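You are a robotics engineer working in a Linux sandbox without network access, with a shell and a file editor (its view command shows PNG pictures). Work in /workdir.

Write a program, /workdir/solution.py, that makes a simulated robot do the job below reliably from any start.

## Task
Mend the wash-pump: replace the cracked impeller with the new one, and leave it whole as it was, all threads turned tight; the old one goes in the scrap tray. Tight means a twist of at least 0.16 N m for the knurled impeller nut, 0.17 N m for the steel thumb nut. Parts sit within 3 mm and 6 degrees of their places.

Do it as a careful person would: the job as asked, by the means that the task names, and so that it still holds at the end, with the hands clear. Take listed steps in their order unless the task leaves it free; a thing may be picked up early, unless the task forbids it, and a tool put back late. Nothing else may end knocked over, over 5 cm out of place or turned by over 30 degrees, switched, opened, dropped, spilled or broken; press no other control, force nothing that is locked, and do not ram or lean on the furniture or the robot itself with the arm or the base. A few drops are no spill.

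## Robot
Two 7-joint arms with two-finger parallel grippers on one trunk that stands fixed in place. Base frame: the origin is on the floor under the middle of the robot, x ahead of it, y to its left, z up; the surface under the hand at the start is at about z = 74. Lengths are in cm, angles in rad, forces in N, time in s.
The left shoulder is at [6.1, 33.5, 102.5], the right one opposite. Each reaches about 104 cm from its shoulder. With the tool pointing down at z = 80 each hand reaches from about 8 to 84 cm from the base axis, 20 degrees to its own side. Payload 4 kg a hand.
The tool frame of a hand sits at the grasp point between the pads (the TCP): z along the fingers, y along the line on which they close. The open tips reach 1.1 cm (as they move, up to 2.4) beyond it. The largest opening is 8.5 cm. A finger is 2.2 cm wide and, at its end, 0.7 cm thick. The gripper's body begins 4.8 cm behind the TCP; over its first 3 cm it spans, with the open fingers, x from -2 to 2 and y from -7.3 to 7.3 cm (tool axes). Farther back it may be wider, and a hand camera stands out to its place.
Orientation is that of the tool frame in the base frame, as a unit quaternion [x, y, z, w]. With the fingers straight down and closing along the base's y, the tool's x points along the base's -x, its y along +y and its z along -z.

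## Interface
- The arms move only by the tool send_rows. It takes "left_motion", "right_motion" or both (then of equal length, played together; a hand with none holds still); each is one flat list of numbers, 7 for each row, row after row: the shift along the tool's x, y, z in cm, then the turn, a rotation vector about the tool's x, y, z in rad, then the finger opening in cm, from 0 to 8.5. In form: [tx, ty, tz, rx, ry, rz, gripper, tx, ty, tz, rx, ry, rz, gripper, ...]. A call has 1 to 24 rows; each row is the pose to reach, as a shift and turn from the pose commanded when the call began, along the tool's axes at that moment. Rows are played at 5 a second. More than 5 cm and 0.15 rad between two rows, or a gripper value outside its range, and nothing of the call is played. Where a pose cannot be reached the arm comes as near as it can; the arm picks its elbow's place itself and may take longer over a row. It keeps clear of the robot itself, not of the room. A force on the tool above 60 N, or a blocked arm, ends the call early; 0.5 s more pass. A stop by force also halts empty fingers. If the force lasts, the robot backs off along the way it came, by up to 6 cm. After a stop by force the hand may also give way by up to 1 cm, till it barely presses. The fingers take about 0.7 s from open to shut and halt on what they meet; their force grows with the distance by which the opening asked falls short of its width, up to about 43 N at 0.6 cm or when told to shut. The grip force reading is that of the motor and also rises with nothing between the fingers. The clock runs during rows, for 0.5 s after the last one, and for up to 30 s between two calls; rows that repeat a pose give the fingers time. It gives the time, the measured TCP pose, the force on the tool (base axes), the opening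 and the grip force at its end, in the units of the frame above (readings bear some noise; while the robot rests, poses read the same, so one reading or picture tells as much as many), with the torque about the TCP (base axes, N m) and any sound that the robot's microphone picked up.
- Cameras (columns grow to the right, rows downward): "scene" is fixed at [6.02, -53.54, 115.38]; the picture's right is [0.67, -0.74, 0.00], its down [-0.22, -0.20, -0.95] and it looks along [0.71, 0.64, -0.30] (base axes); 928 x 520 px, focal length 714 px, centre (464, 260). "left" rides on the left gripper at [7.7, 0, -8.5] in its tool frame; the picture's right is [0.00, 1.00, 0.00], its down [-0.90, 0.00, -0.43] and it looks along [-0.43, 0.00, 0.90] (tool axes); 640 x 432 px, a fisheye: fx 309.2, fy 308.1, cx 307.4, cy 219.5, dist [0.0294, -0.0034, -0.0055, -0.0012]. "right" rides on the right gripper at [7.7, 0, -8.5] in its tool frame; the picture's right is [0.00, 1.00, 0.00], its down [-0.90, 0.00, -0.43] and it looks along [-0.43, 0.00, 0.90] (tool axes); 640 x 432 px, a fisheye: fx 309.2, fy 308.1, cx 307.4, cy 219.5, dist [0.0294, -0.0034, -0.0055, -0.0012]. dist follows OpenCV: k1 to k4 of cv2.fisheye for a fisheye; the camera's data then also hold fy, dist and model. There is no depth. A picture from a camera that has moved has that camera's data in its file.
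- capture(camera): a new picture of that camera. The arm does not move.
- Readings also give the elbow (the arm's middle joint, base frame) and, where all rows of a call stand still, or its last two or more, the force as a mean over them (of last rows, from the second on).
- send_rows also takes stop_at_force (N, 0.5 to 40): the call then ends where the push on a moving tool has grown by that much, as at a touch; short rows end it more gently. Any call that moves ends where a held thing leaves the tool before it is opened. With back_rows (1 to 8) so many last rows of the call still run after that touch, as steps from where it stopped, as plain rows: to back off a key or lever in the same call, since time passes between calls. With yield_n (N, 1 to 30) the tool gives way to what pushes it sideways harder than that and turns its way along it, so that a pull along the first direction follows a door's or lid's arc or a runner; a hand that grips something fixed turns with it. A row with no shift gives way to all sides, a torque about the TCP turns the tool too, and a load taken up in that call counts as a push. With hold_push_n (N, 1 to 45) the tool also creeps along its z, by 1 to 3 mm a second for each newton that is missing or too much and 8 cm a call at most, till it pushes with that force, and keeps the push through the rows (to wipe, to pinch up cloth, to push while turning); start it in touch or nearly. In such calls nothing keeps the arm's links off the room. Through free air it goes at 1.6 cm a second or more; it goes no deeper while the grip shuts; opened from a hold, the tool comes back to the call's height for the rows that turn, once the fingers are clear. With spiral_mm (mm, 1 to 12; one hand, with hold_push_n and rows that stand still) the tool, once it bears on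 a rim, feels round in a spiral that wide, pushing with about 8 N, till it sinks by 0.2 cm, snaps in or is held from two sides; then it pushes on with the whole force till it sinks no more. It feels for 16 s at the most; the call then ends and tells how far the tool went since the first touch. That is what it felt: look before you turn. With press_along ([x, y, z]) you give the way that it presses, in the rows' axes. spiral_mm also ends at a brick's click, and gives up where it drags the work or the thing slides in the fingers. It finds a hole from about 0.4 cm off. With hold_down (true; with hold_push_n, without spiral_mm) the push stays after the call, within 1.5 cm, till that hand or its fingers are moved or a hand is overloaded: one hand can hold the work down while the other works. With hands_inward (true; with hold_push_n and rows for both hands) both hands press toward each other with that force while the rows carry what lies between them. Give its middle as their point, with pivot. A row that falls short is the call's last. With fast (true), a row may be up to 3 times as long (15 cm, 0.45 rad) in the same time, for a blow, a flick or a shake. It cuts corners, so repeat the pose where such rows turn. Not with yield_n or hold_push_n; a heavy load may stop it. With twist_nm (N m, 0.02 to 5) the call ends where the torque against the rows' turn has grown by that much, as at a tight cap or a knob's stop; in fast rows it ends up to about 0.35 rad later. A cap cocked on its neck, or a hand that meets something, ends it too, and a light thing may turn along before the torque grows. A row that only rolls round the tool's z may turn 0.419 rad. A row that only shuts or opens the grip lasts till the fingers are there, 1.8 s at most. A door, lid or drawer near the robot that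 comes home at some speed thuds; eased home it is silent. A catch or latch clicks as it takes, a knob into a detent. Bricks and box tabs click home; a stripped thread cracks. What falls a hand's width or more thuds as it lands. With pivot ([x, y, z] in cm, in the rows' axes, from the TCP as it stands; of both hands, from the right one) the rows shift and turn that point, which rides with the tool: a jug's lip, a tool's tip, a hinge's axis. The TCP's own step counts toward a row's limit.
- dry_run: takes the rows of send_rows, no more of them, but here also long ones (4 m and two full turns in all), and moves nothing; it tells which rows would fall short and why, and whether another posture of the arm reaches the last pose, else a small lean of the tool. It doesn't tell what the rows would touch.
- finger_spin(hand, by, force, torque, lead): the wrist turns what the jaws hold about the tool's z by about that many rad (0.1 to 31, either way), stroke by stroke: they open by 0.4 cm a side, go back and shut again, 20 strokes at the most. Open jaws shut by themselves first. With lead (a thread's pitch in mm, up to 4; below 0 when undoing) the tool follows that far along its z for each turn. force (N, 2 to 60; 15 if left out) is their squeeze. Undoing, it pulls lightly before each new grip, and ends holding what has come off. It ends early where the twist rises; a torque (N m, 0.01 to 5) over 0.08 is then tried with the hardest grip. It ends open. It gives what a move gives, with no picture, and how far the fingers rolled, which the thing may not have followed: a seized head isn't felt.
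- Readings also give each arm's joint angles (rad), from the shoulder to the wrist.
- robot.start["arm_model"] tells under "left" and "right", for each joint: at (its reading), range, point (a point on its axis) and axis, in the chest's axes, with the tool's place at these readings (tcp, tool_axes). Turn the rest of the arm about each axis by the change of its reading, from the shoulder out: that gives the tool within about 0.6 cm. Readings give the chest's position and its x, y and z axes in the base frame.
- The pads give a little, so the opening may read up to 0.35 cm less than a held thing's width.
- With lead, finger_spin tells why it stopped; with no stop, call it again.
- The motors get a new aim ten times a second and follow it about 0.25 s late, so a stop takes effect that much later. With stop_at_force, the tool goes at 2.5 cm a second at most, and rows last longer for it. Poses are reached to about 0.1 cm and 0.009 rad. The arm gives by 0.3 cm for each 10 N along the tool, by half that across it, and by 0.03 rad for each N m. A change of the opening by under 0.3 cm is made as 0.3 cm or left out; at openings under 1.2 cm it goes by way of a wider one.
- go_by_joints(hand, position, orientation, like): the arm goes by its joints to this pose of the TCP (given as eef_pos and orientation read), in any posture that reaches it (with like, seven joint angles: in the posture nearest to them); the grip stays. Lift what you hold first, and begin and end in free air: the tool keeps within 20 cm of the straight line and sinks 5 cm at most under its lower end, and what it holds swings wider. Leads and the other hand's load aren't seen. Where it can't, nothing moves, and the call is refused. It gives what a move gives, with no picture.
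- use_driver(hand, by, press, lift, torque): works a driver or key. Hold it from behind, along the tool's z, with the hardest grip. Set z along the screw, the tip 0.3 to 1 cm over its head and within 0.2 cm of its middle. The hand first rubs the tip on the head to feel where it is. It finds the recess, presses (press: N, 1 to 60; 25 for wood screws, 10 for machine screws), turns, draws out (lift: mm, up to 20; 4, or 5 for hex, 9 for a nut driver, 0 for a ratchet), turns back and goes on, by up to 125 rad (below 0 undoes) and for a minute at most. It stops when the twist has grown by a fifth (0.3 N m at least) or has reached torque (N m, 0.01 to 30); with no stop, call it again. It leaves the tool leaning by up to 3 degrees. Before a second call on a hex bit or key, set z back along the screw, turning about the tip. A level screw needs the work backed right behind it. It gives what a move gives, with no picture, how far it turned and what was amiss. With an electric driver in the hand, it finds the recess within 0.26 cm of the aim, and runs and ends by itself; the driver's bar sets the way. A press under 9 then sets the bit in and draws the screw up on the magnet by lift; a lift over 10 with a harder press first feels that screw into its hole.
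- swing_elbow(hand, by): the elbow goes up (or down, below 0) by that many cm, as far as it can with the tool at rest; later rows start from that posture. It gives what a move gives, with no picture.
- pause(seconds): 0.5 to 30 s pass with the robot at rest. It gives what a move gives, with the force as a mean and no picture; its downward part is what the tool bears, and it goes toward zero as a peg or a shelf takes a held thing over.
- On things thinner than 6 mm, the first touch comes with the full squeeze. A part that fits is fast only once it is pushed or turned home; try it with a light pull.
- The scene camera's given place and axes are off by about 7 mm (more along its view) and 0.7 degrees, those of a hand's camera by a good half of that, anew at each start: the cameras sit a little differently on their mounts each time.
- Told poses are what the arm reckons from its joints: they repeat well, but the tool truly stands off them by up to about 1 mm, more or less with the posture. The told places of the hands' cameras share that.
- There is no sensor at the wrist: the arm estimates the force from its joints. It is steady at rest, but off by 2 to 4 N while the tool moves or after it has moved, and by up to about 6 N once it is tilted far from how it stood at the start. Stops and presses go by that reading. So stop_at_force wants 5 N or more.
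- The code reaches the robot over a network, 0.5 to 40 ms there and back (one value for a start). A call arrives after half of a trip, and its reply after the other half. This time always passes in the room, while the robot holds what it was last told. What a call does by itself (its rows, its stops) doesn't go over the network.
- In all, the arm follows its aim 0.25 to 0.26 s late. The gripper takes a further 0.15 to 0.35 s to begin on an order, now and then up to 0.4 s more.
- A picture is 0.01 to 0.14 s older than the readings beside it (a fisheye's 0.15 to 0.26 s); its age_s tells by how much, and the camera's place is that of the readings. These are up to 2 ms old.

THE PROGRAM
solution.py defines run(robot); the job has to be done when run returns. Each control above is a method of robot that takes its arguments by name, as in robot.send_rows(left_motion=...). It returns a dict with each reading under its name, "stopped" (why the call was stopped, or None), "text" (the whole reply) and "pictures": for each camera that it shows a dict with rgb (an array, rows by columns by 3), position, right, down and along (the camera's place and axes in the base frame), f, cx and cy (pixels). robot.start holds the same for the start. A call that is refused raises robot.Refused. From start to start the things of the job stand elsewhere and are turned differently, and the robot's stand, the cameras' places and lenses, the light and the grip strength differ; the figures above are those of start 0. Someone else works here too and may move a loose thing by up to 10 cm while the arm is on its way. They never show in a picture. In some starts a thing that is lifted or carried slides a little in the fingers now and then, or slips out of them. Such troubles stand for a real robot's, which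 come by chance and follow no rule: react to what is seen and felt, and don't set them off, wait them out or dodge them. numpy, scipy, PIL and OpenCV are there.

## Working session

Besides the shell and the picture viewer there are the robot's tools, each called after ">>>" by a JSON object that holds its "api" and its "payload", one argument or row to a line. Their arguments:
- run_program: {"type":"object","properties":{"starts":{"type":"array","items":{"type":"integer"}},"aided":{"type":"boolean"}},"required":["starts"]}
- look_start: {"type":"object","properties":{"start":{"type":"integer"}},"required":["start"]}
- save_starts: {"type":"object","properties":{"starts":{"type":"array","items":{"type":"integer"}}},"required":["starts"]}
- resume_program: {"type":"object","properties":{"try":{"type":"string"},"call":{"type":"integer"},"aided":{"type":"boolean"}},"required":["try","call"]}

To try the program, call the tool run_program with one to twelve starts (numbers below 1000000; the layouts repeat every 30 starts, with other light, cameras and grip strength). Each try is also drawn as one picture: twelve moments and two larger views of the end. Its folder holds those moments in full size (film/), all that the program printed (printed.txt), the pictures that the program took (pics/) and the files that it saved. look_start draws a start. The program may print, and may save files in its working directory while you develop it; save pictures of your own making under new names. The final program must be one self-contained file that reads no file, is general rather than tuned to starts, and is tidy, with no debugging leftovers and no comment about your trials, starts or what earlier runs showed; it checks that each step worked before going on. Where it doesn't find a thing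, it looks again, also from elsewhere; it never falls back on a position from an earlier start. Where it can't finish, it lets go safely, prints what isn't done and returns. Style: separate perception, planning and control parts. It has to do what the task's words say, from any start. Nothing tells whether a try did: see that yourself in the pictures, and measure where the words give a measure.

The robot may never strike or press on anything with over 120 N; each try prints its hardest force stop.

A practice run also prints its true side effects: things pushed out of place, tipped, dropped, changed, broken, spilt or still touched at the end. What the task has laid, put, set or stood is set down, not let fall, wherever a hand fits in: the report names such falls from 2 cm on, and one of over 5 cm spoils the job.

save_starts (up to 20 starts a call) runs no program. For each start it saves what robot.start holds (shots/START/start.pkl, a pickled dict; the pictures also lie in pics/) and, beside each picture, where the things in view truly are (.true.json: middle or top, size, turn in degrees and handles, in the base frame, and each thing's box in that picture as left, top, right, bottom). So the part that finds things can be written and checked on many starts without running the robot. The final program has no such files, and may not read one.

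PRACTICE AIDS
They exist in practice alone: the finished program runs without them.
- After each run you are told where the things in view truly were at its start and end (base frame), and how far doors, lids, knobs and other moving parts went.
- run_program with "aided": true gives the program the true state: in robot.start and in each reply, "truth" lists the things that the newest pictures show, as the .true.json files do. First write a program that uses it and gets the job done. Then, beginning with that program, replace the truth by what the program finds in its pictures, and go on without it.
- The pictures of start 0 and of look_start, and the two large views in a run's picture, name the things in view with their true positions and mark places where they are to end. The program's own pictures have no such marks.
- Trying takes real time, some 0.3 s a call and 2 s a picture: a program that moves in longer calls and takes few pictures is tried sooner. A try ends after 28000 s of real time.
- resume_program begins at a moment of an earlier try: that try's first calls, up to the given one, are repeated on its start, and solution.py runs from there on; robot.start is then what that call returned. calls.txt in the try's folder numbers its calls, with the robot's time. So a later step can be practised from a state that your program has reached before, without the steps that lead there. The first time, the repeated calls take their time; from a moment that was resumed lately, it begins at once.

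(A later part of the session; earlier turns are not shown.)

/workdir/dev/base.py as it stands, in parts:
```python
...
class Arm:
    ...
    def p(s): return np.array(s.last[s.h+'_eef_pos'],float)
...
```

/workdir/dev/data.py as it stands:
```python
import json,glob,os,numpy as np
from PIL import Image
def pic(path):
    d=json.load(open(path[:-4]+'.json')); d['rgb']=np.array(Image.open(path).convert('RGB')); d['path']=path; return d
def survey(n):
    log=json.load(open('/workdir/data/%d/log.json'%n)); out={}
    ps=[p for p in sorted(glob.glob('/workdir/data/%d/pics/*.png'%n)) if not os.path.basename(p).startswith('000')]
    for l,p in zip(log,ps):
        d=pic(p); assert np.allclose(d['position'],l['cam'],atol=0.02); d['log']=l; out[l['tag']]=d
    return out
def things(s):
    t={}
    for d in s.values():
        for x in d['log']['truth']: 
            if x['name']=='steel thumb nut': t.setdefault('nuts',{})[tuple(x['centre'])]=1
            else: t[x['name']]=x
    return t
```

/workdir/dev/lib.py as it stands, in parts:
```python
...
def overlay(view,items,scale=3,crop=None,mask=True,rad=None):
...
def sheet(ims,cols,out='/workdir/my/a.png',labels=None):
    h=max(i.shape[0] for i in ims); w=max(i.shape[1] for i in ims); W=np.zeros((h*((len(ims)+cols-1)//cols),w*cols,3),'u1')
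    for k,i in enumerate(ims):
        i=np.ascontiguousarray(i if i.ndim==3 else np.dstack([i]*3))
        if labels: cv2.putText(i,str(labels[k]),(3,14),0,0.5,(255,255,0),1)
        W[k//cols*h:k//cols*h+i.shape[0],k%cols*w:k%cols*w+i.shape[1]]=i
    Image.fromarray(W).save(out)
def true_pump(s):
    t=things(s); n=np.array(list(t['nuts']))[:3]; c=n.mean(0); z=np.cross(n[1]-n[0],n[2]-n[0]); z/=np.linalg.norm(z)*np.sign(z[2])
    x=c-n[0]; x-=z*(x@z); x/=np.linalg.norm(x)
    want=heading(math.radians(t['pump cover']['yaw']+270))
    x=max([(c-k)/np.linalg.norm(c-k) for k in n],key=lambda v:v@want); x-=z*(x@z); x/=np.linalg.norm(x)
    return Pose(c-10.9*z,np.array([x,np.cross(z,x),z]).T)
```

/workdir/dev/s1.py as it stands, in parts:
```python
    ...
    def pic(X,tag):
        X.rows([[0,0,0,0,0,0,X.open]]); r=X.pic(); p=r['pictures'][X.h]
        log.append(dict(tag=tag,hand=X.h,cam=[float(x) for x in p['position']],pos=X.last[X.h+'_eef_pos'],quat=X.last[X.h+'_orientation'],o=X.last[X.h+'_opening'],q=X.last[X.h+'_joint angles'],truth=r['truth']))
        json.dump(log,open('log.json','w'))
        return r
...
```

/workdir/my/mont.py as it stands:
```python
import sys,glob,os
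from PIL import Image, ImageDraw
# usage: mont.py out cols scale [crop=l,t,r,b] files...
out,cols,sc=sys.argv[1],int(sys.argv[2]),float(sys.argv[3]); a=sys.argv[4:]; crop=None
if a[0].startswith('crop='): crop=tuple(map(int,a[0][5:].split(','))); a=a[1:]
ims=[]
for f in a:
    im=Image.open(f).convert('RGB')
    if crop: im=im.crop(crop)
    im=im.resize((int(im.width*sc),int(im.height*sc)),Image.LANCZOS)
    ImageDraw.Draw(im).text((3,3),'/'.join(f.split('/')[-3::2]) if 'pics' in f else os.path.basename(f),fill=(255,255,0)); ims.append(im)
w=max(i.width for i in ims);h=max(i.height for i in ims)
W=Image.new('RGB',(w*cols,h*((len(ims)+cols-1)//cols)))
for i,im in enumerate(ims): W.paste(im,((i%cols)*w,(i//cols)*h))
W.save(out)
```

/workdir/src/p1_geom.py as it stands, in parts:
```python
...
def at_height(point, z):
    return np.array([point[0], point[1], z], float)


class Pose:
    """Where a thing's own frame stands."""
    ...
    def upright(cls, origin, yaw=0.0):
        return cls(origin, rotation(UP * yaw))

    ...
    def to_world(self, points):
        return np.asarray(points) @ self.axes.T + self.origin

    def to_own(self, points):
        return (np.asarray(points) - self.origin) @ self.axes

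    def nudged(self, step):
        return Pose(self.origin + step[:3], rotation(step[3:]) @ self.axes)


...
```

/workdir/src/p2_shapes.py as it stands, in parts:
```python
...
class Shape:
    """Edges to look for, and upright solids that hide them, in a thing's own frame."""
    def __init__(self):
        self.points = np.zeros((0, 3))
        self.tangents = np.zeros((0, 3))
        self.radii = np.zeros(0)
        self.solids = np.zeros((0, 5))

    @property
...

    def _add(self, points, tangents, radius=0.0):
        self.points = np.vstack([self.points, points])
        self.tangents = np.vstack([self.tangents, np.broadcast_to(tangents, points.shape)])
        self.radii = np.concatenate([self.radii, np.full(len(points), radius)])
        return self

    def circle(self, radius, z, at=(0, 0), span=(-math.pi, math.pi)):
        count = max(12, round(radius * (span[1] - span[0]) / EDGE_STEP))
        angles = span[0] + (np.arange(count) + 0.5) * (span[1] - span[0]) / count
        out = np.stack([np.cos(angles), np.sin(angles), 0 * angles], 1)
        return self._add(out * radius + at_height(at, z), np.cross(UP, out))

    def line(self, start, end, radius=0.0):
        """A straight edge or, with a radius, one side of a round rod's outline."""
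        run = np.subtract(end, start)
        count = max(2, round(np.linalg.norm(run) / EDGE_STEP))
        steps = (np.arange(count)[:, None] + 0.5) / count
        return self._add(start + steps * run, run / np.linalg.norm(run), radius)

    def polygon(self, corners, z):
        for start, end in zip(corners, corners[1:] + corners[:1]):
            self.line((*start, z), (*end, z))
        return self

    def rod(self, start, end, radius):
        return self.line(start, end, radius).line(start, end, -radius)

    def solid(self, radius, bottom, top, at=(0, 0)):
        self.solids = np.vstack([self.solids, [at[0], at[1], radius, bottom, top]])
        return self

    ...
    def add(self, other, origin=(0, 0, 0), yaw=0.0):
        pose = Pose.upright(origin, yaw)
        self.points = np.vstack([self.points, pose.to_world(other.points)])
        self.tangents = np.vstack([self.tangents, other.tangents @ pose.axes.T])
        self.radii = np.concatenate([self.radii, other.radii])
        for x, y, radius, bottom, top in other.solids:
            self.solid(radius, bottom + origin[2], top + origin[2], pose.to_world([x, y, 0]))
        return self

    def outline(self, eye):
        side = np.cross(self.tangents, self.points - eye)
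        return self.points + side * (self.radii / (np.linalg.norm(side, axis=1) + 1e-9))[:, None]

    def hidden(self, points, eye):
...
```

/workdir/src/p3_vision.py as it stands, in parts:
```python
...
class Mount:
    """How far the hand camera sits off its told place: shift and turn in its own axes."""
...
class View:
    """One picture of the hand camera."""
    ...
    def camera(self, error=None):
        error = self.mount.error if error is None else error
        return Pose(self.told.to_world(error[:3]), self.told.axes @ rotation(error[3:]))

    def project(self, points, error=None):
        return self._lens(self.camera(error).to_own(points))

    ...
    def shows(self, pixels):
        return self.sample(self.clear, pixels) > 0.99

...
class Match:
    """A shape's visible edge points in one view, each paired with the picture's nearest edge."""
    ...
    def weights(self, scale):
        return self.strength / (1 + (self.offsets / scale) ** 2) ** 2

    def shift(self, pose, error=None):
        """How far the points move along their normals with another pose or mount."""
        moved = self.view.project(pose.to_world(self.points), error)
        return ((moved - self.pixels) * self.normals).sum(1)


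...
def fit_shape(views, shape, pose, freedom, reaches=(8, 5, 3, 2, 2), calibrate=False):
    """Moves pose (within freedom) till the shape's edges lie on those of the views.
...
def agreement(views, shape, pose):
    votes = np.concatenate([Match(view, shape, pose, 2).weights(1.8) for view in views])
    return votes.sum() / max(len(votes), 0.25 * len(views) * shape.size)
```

View /workdir/my/a.png

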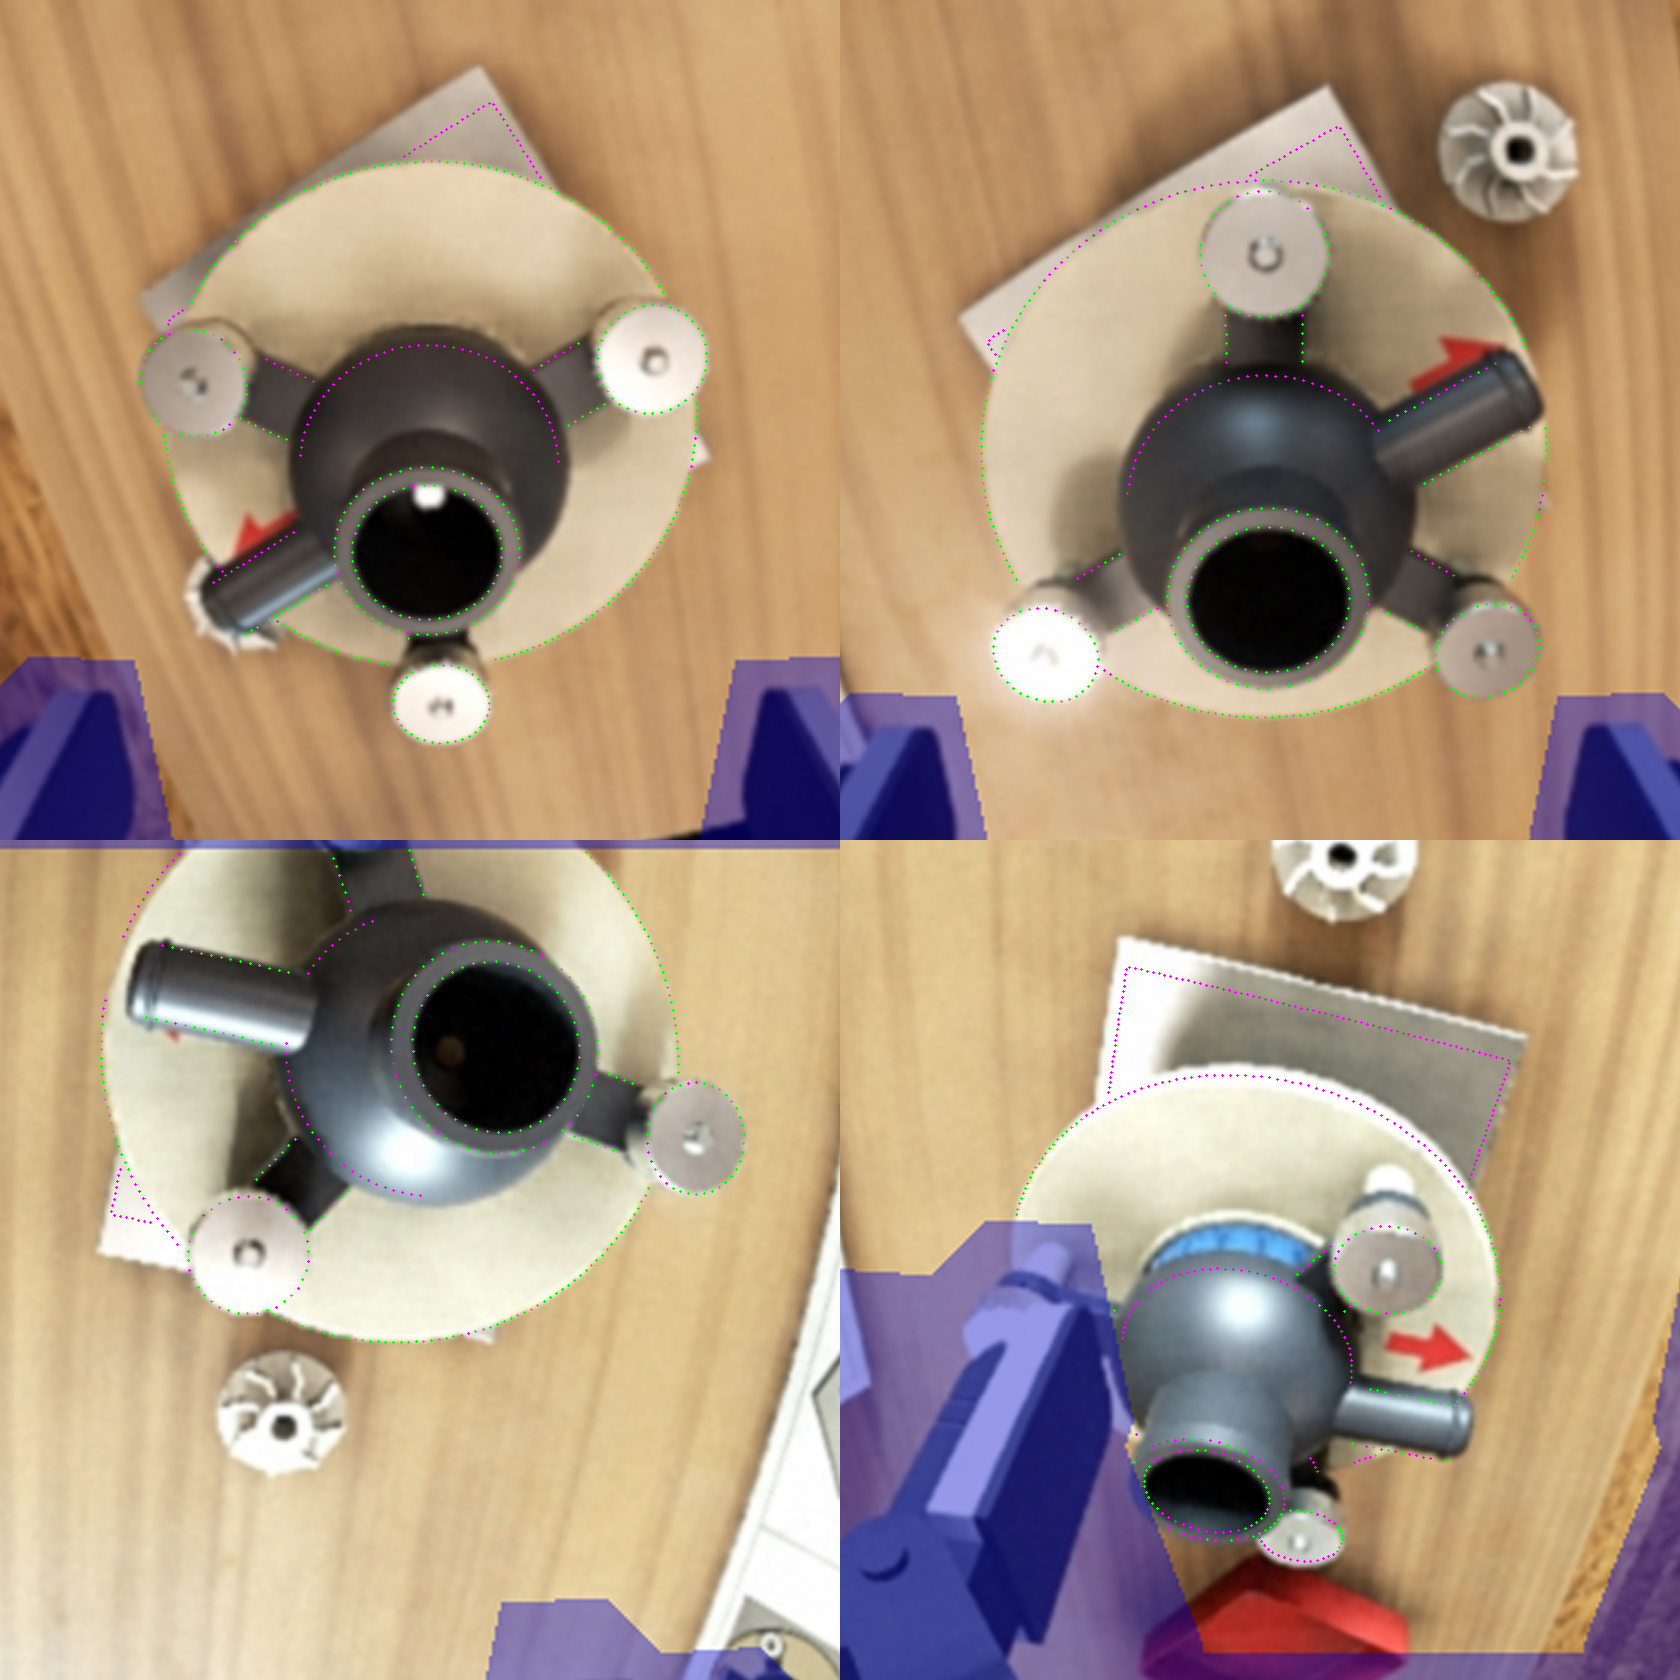

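```bash
cd /workdir && python - <<'EOF'
import re
s=open('src/p2_shapes.py').read()
s=s.replace('''        self.radii = np.zeros(0)
''','''        self.radii = np.zeros(0)
        self.depths = np.zeros(0)
''')
s=s.replace('''    def _add(self, points, tangents, radius=0.0):''','''    def _add(self, points, tangents, radius=0.0, depth=0.0):''')
s=s.replace('''        self.radii = np.concatenate([self.radii, np.full(len(points), radius)])
''','''        self.radii = np.concatenate([self.radii, np.full(len(points), radius)])
        self.depths = np.concatenate([self.depths, np.full(len(points), depth)])
''')
s=s.replace('''    def circle(self, radius, z, at=(0, 0), span=(-math.pi, math.pi)):
''','''    def circle(self, radius, z, at=(0, 0), depth=0.0, span=(-math.pi, math.pi)):
        """A level rim. Where a wall of that depth under it faces the eye, the wall's foot counts."""
''')
s=s.replace("np.cross(UP, out))","np.cross(UP, out), depth=depth)")
s=s.replace("def line(self, start, end, radius=0.0):","def line(self, start, end, radius=0.0, depth=0.0):")
s=s.replace("run / np.linalg.norm(run), radius)","run / np.linalg.norm(run), radius, depth)")
s=s.replace("def polygon(self, corners, z):","def polygon(self, corners, z, depth=0.0):")
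s=s.replace("self.line((*start, z), (*end, z))","self.line((*start, z), (*end, z), depth=depth)")
s=s.replace('''        self.radii = np.concatenate([self.radii, other.radii])
''','''        self.radii = np.concatenate([self.radii, other.radii])
        self.depths = np.concatenate([self.depths, other.depths])
''')
s=s.replace('''        return self.points + side * (self.radii / (np.linalg.norm(side, axis=1) + 1e-9))[:, None]
''','''        side *= (self.radii / (np.linalg.norm(side, axis=1) + 1e-9))[:, None]
        faces_eye = (np.cross(self.tangents, UP) * (eye - self.points)).sum(1) > 0
        return self.points + side - np.outer(self.depths * faces_eye, UP)
''')
open('src/p2_shapes.py','w').write(s)
EOF
cat >> dev/lib.py <<'EOF'
class Frozen:
    """keeps sample counts the same while sizes are varied"""
    def __init__(s): s.rec=[]; s.play=None
    def __call__(s,x,*a):
        if s.play is None: s.rec.append(_round(x)); return s.rec[-1]
        return s.play.pop(0)
_round=round
def bundle(build,G,keys,sets,reaches,sig=0.3,verbose=True):
    """sets: list of dict(views,pose,freedom,cal)"""
    global round
    for reach in reaches:
        fr=Frozen(); round=fr; base=build(G); var=[]
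        for k in keys:
            fr.play=list(fr.rec); var.append(build({**G,k:G[k]+1e-3}))
        round=_round
        K=len(keys); N=np.eye(K)/sig**2; b=np.zeros(K); back=[]
        for S in sets:
            m=S['views'][0].mount; spread=np.concatenate([S['freedom'],Mount.SPREAD*S['cal']]); free=np.flatnonzero(spread); F=len(free)
            A=np.zeros((F+K,F+K)); r=np.zeros(F+K); A[:F,:F]=np.diag(1/spread[free]**2); r[:F]=-np.concatenate([np.zeros(6),m.error])[free]/spread[free]**2
            for v in S['views']:
                pose=S['pose']; eye=pose.to_own(v.camera().origin); M=Match(v,base,pose,reach)
                if not len(M.points): continue
                o=base.outline(eye); idx=np.flatnonzero(~base.hidden(o,eye)); idx=idx[v.shows(v.project(pose.to_world(o[idx]))[None])[0]]
                J=[M.shift(pose.nudged(p[:6]),m.error+p[6:])*1e3 for p in np.eye(12)[free]*1e-3]
                for sh in var:
                    d=sh.outline(eye)[idx]-o[idx]; d[np.abs(d).max(1)>0.01]=0
                    J.append(((v.project(pose.to_world(o[idx]+d))-M.pixels)*M.normals).sum(1)*1e3)
                J=np.array(J); W=J*M.weights(0.6*reach); A+=W@J.T; r+=W@M.offsets
            Ai=np.linalg.inv(A[:F,:F]); N+=A[F:,F:]-A[F:,:F]@Ai@A[:F,F:]; b+=r[F:]-A[F:,:F]@Ai@r[:F]; back.append((Ai,A[:F,F:],r[:F],free))
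        dg=np.linalg.solve(N,b) if K else np.zeros(0)
        for k,d in zip(keys,dg): G[k]+=d
        for S,(Ai,B,r,free) in zip(sets,back):
            st=np.zeros(12); st[free]=Ai@(r-B@dg); S['pose']=S['pose'].nudged(st[:6]); m=S['views'][0].mount; m.error=m.error+st[6:]
    if verbose: print({k:_round(float(G[k]),3) for k in keys})
FLAT=[n for n in range(30) if n not in (0,3,6,7,8,18,19,20,22,27,29)]
EOF
cat > dev/t_geo.py <<'EOF'
exec(open('/workdir/dev/lib.py').read())
G=dict(fr=7.2,fz=7.6,fd=0.4,px0=-7.5,px1=7.5,py=7.0,pz=0.3,nr=1.22,nz=11.6,sr=5.8,po=1.8,pi=1.45,pt=14.8,dr=3.3,dz=10.2,dd=0.6,lw=0.8,lz=10.2,ld=0.6,orad=0.75,oz=11.2,a0=4.3,a1=5.6,a2=6.8,aw=0.3,ah=0.7)
def pump(g):
    s=Shape().circle(g['fr'],g['fz'],depth=g['fd']).solid(g['fr'],g['fz']-0.3,g['fz'])
    s.polygon([(g['px0'],-g['py']),(g['px1'],-g['py']),(g['px1'],g['py']),(g['px0'],g['py'])],g['pz'],g['pz']).solid(4.5,0.5,7)
    s.polygon([(g['a0'],-g['aw']),(g['a1'],-g['aw']),(g['a1'],-g['ah']),(g['a2'],0),(g['a1'],g['ah']),(g['a1'],g['aw']),(g['a0'],g['aw'])],g['fz'])
    s.circle(g['po'],g['pt']).circle(g['pi'],g['pt']).solid(g['po'],11,g['pt']).circle(g['dr'],g['dz'],depth=g['dd']).solid(3.1,7.6,g['dz']+.5).solid(2.6,7.6,g['dz']+1.5)
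    s.rod((3.5,0,g['oz']),(6.0,0,g['oz']),g['orad'])
    for x in (3.4,4.2,5,5.8,6.3): s.solid(0.65,g['oz']-.4,g['oz']+.4,(x,0))
    for a in (60,180,300):
        l=Shape().circle(g['nr'],g['nz'],(g['sr'],0)).solid(g['nr'],10.2,g['nz'],(g['sr'],0)).solid(0.8,7.6,10.2,(g['sr'],0))
        for y in(-1,1): l.line((4.1+0.6*y,y*g['lw'],g['lz']),(4.1-0.6*y,y*g['lw'],g['lz']),depth=g['ld'])
        l.solid(0.75,9.6,g['lz'],(3.4,0)).solid(0.75,9.6,g['lz'],(4.3,0))
        s.add(l,yaw=math.radians(a))
    return s
if __name__=='__main__':
    sets=[]
    for n in FLAT[:14]:
        s=survey(n); m=Mount(); vs=[View(s[t],8.5,m) for t in ('c0','c1','c2','c3')]
        p0=true_pump(s); p0=Pose.upright(at_height(p0.origin,74),p0.yaw); p,q=fit_shape(vs,pump(G),p0,TURNING,(12,10,8,6,4,3),True)
        sets.append(dict(views=vs,pose=p,freedom=TURNING,cal=True,n=n,p0=p0))
    keys=[k for k in G if k not in('nz',)]
    bundle(pump,G,keys,sets,(8,8,6,6,5,4,4,3,3,2,2,2,2,2))
    for S in sets: print(S['n'],round(agreement(S['views'],pump(G),S['pose']),2),S['views'][0].mount.error.round(3),(S['pose'].origin-S['p0'].origin).round(2),round(math.degrees(S['pose'].yaw-S['p0'].yaw),2))
    json.dump(G,open('/workdir/dev/G.json','w'))
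    sheet([overlay(v,[(pump(G),S['pose'])],3,rad=130) for S in sets[7:9] for v in S['views'][1:4:2]],2)
EOF
time python dev/t_geo.py
```

```text
{'fr': 7.205, 'fz': 7.611, 'fd': 1.015, 'px0': -6.774, 'px1': 6.787, 'py': 7.801, 'pz': 0.841, 'nr': 1.258, 'sr': 5.819, 'po': 1.8, 'pi': 1.428, 'pt': 14.882, 'dr': 3.324, 'dz': 10.582, 'dd': 1.781, 'lw': 0.779, 'lz': 10.275, 'ld': 0.55, 'orad': 0.879, 'oz': 10.81, 'a0': 4.221, 'a1': 5.391, 'a2': 6.758, 'aw': 0.318, 'ah': 1.018}
1 0.8 [ 0.047  0.149 -0.33  -0.003  0.003 -0.001] [-0.01  0.04  0.  ] 0.55
2 0.76 [ 0.372 -0.176  0.47   0.004  0.005  0.   ] [-0.    0.12  0.  ] 0.12
4 0.76 [-0.046  0.478  0.809 -0.008  0.001 -0.   ] [-0.07  0.03  0.  ] -0.23
5 0.76 [ 0.267 -0.105 -0.005 -0.001  0.007  0.003] [-0.02  0.02  0.  ] -0.01
9 0.79 [-0.102 -0.004 -0.056 -0.002  0.003 -0.002] [-0.01 -0.03  0.  ] 0.12
10 0.77 [-0.242 -0.139 -0.074 -0.001 -0.004 -0.002] [-0.1   0.02  0.  ] 0.02
11 0.79 [-0.03   0.309 -0.299  0.006  0.002  0.002] [-0.1   0.05  0.  ] -0.09
12 0.77 [-0.111  0.359 -0.312 -0.002  0.008 -0.003] [ 0.07 -0.09  0.  ] 0.27
13 0.76 [-0.445 -0.122  0.28   0.002 -0.001  0.001] [ 0.01 -0.04  0.  ] -0.28
14 0.78 [ 0.253 -0.057  0.183  0.001 -0.003 -0.003] [0.03 0.03 0.  ] 0.47
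15 0.79 [-0.375  0.049 -0.06  -0.001 -0.002 -0.   ] [0.04 0.11 0.  ] 0.5
16 0.76 [ 0.537  0.12  -0.226 -0.005  0.001 -0.003] [-0.    0.03  0.  ] 0.09
17 0.8 [ 0.323  0.222  0.835 -0.01  -0.005 -0.003] [ 0.11 -0.03  0.  ] 0.48
21 0.75 [-0.203  0.187 -0.525 -0.004 -0.002 -0.003] [0.1  0.02 0.  ] -0.14
real	0m17.451s
user	0m16.648s
sys	0m0.784s
```

View /workdir/my/a.png

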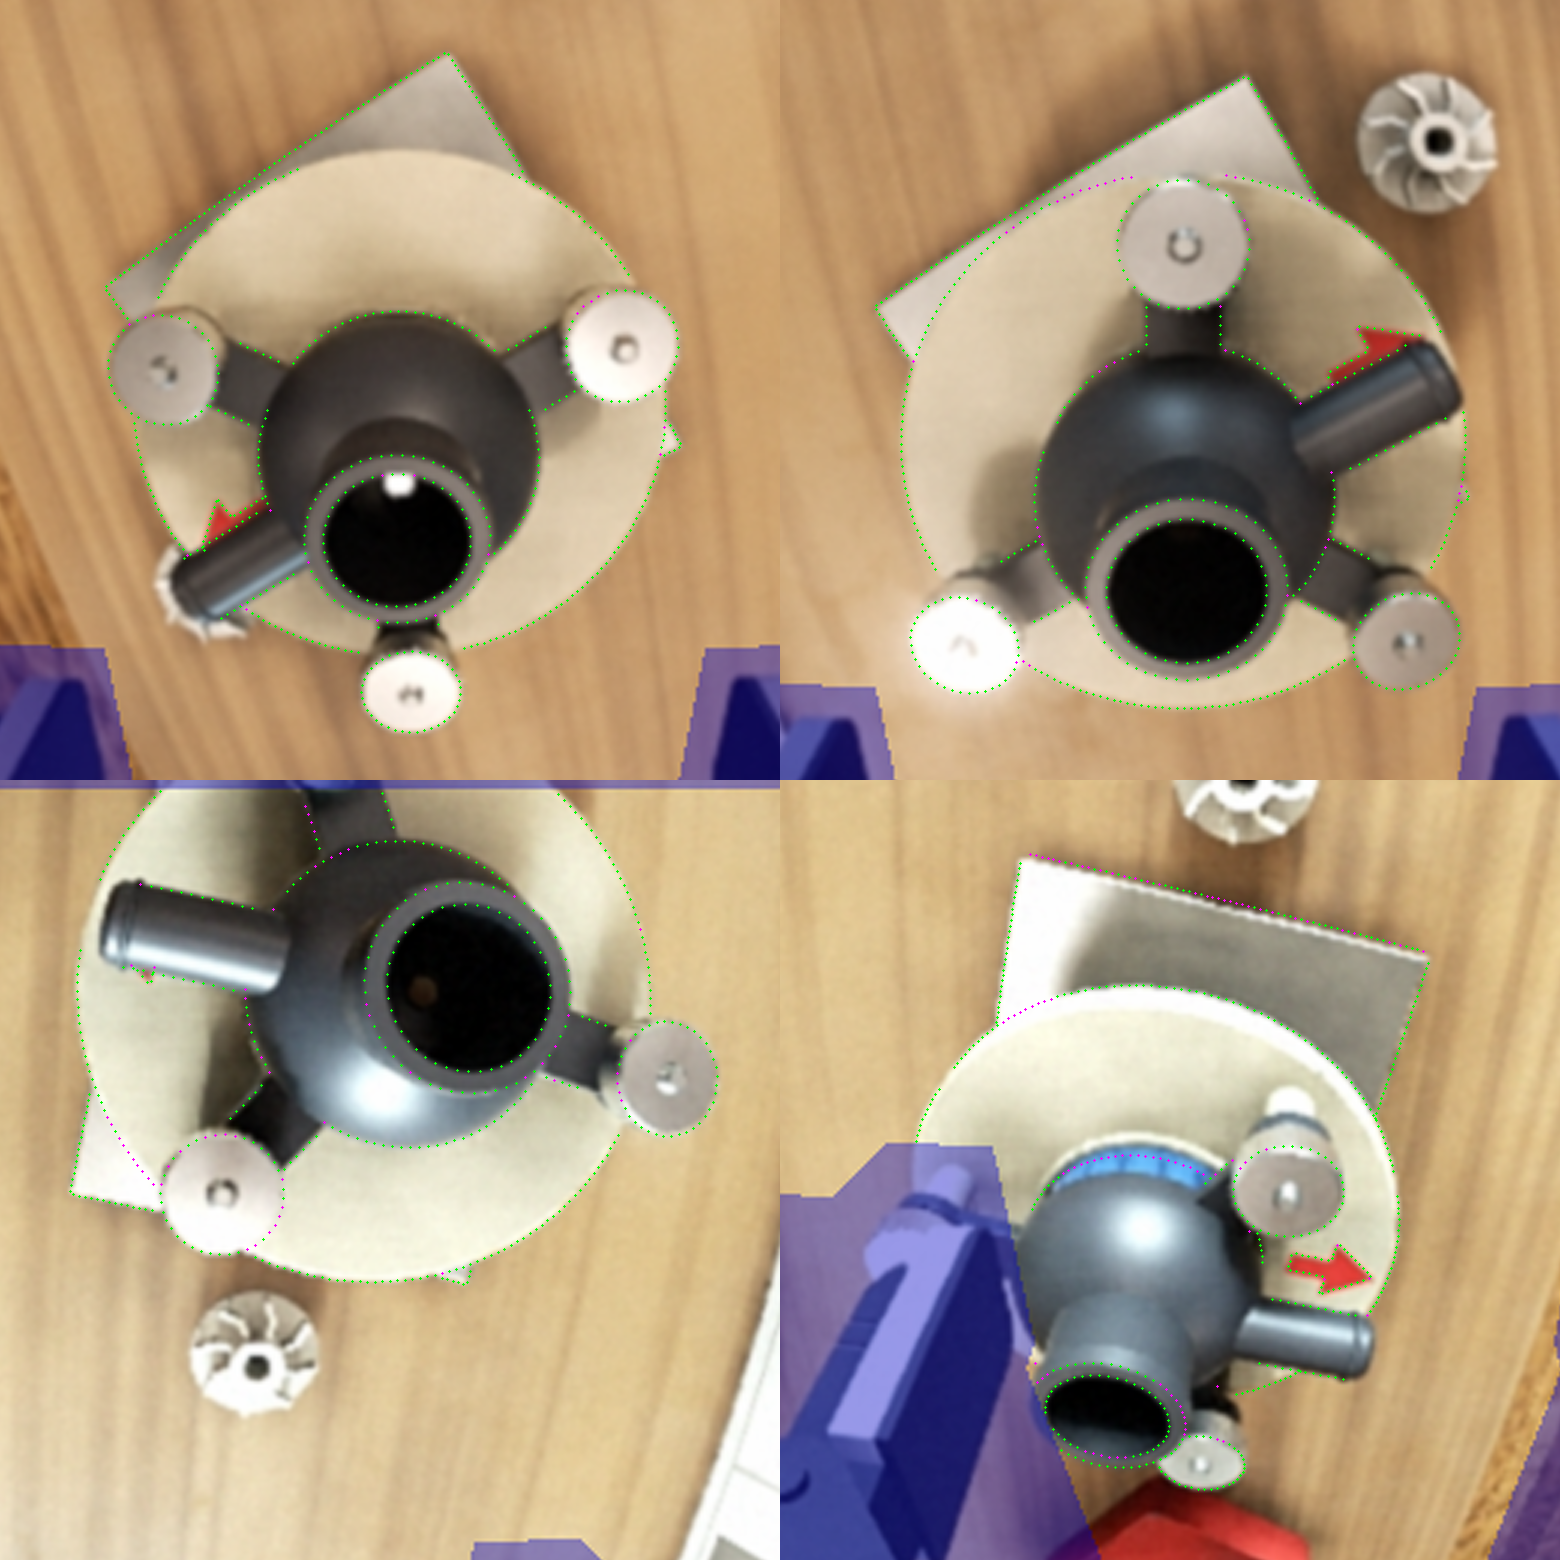

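```bash
cd /workdir && cat > dev/t_rep.py <<'EOF'
__name__='x'
exec(open('/workdir/dev/t_geo.py').read())
G=json.load(open('/workdir/dev/G.json')); G.update(sr=5.8,dd=0.8,fz=7.6)
sh=pump(G)
for n in FLAT[::2]:
    s=survey(n); m=Mount(); vs=[View(s[t],8.5,m) for t in ('c0','c1','c2','c3')]
    p0=true_pump(s); p0=Pose.upright(at_height(p0.origin,74),p0.yaw); p,q=fit_shape(vs,sh,p0,TURNING,(12,10,8,6,4,3,2,2,2),True)
    o=[]
    for t in ('c0','c1','c2','c3','imp','s1','s2'):
        if t in s:
            a,q=fit_shape([View(s[t],8.5,m)],sh,p,TURNING); o.append('%s %.3f %.3f %.2f|'%(t,*(a.origin-p.origin)[:2],math.degrees(a.yaw-p.yaw)))
    print(n,*o)
EOF
python dev/t_rep.py; ls runs/007_start1/pics/*right.png runs/008_start1/pics/*right.png runs/009_start1/pics/*right.png | wc -l; python my/mont.py my/a.png 8 0.62 crop=120,10,500,340 $(ls runs/007_start1/pics/*right.png runs/008_start1/pics/*right.png | grep -v /000_ | head -64)
```

```text
1 c0 -0.017 -0.014 -0.10| c1 0.006 -0.002 0.03| c2 0.014 -0.005 -0.01| c3 -0.005 0.019 0.09| imp -0.161 0.037 0.25| s1 -0.116 0.184 -0.15| s2 0.042 0.081 0.07|
4 c0 0.002 -0.004 -0.19| c1 0.001 0.006 0.05| c2 -0.007 0.000 0.04| c3 0.002 -0.005 0.06| imp -0.174 0.186 2.77| s1 0.057 0.007 0.21| s2 -0.028 -0.096 0.10|
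9 c0 0.009 -0.035 0.05| c1 0.011 0.018 0.04| c2 0.004 0.001 -0.08| c3 -0.020 0.014 -0.01| imp -0.021 -0.026 0.00| s1 0.039 -0.038 -0.17| s2 0.061 -0.130 0.10|
11 c0 -0.029 0.004 0.02| c1 -0.004 -0.011 0.01| c2 0.016 -0.006 -0.03| c3 0.006 0.017 -0.02| imp 0.000 0.000 0.00| s1 0.081 0.118 -0.28| s2 0.027 -0.036 0.08|
13 c0 -0.009 -0.014 -0.18| c1 0.001 0.021 0.02| c2 -0.013 -0.015 0.06| c3 0.023 0.027 0.01| imp -0.025 0.101 0.03| s1 -0.048 -0.057 -0.13| s2 -0.140 -0.095 -0.05|
15 c0 -0.009 0.008 -0.12| c1 -0.003 -0.007 0.03| c2 0.007 -0.004 0.08| c3 0.006 0.003 -0.01| imp 0.000 0.000 0.00| s1 -0.020 0.123 0.01| s2 0.137 -0.069 -0.16|
17 c0 -0.004 -0.002 -0.05| c1 -0.003 0.003 0.11| c2 0.005 -0.009 -0.03| c3 0.002 0.008 -0.01| imp 0.000 0.000 0.00| s1 -0.114 0.051 -0.04| s2 0.033 0.046 0.05|
23 c0 -0.011 -0.010 -0.08| c1 0.003 0.001 -0.13| c2 -0.001 -0.004 0.06| c3 0.002 0.009 0.13| imp -0.041 0.152 -0.60| s1 -0.049 0.201 0.00| s2 0.017 0.030 0.06|
25 c0 -0.005 0.002 -0.13| c1 -0.006 -0.006 -0.08| c2 0.005 -0.005 0.14| c3 0.003 0.009 0.08| imp -0.074 0.189 -0.30| s1 0.007 0.084 -0.02| s2 -0.011 -0.070 -0.28|
28 c0 0.010 0.003 -0.06| c1 -0.007 -0.001 0.09| c2 0.007 0.002 -0.10| c3 -0.005 -0.003 0.02| imp -0.131 0.107 0.19| s1 -0.060 0.041 -0.02| s2 -0.080 -0.018 0.01|
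49
```

View /workdir/my/a.png

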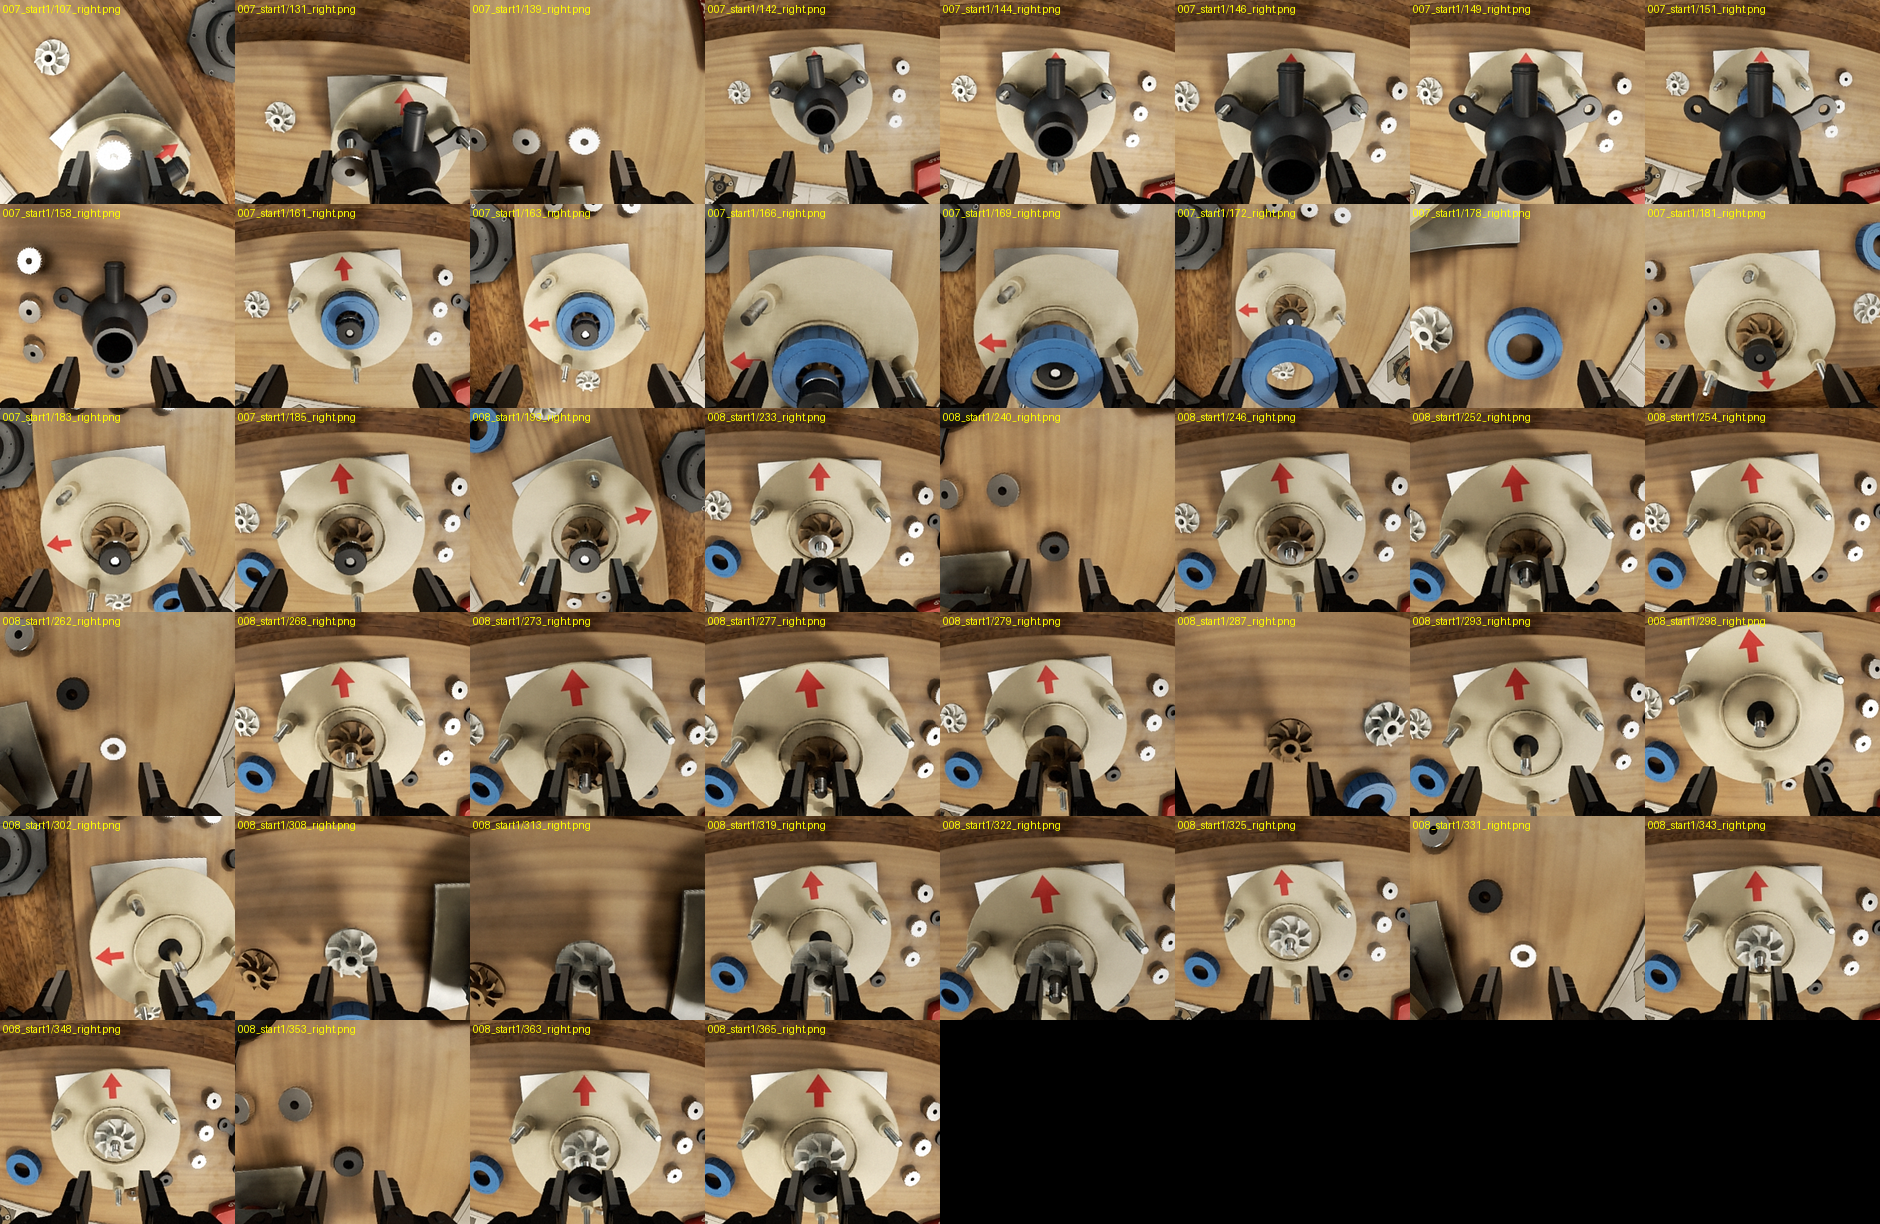

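```bash
cd /workdir && cat > dev/t_parts.py <<'EOF'
__name__='x'
exec(open('/workdir/dev/t_geo.py').read())
G=json.load(open('/workdir/dev/G.json')); G.update(sr=5.8,dd=0.8,fz=7.6)
s=survey(1); m=Mount(); vs=[View(s[t],8.5,m) for t in ('c0','c1','c2','c3')]
p0=true_pump(s); p0=Pose.upright(at_height(p0.origin,74),p0.yaw); P,q=fit_shape(vs,pump(G),p0,TURNING,(12,10,8,6,4,3,2,2,2),True)
print(P.origin,P.yaw,m.error)
def V(r,k,o): return View(pic('/workdir/runs/%03d_start1/pics/%03d_right.png'%(r,k)),o,m)
def ground(v,uv,z):
    from scipy.optimize import least_squares
    c=v.camera().origin
    return at_height(least_squares(lambda x:v.project(np.array([x[0],x[1],z]))-uv,c[:2]+v.camera().axes[:2,2]*10).x,74)
if len(sys.argv)>1:
    ims=[]
    for r,k,c in ((7,139,(150,160,350,310)),(7,158,(190,90,430,310)),(7,178,(210,150,410,300)),(8,262,(190,110,390,260)),(7,144,(180,70,440,300)),(8,298,(160,10,460,320))):
        v=V(r,k,3); im=(v.rgb*255).astype('u1')[c[1]:c[3],c[0]:c[2]]; f=600/im.shape[1]; ims.append(cv2.resize(im,None,fx=f,fy=f,interpolation=cv2.INTER_CUBIC))
    sheet(ims,3)
EOF
python dev/t_parts.py show
```

```text
[ 60.12255422 -15.42215827  74.        ] -3.0167285727065503 [ 0.04325959  0.165631   -0.30462466 -0.00178973  0.00271767 -0.00123036]
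```

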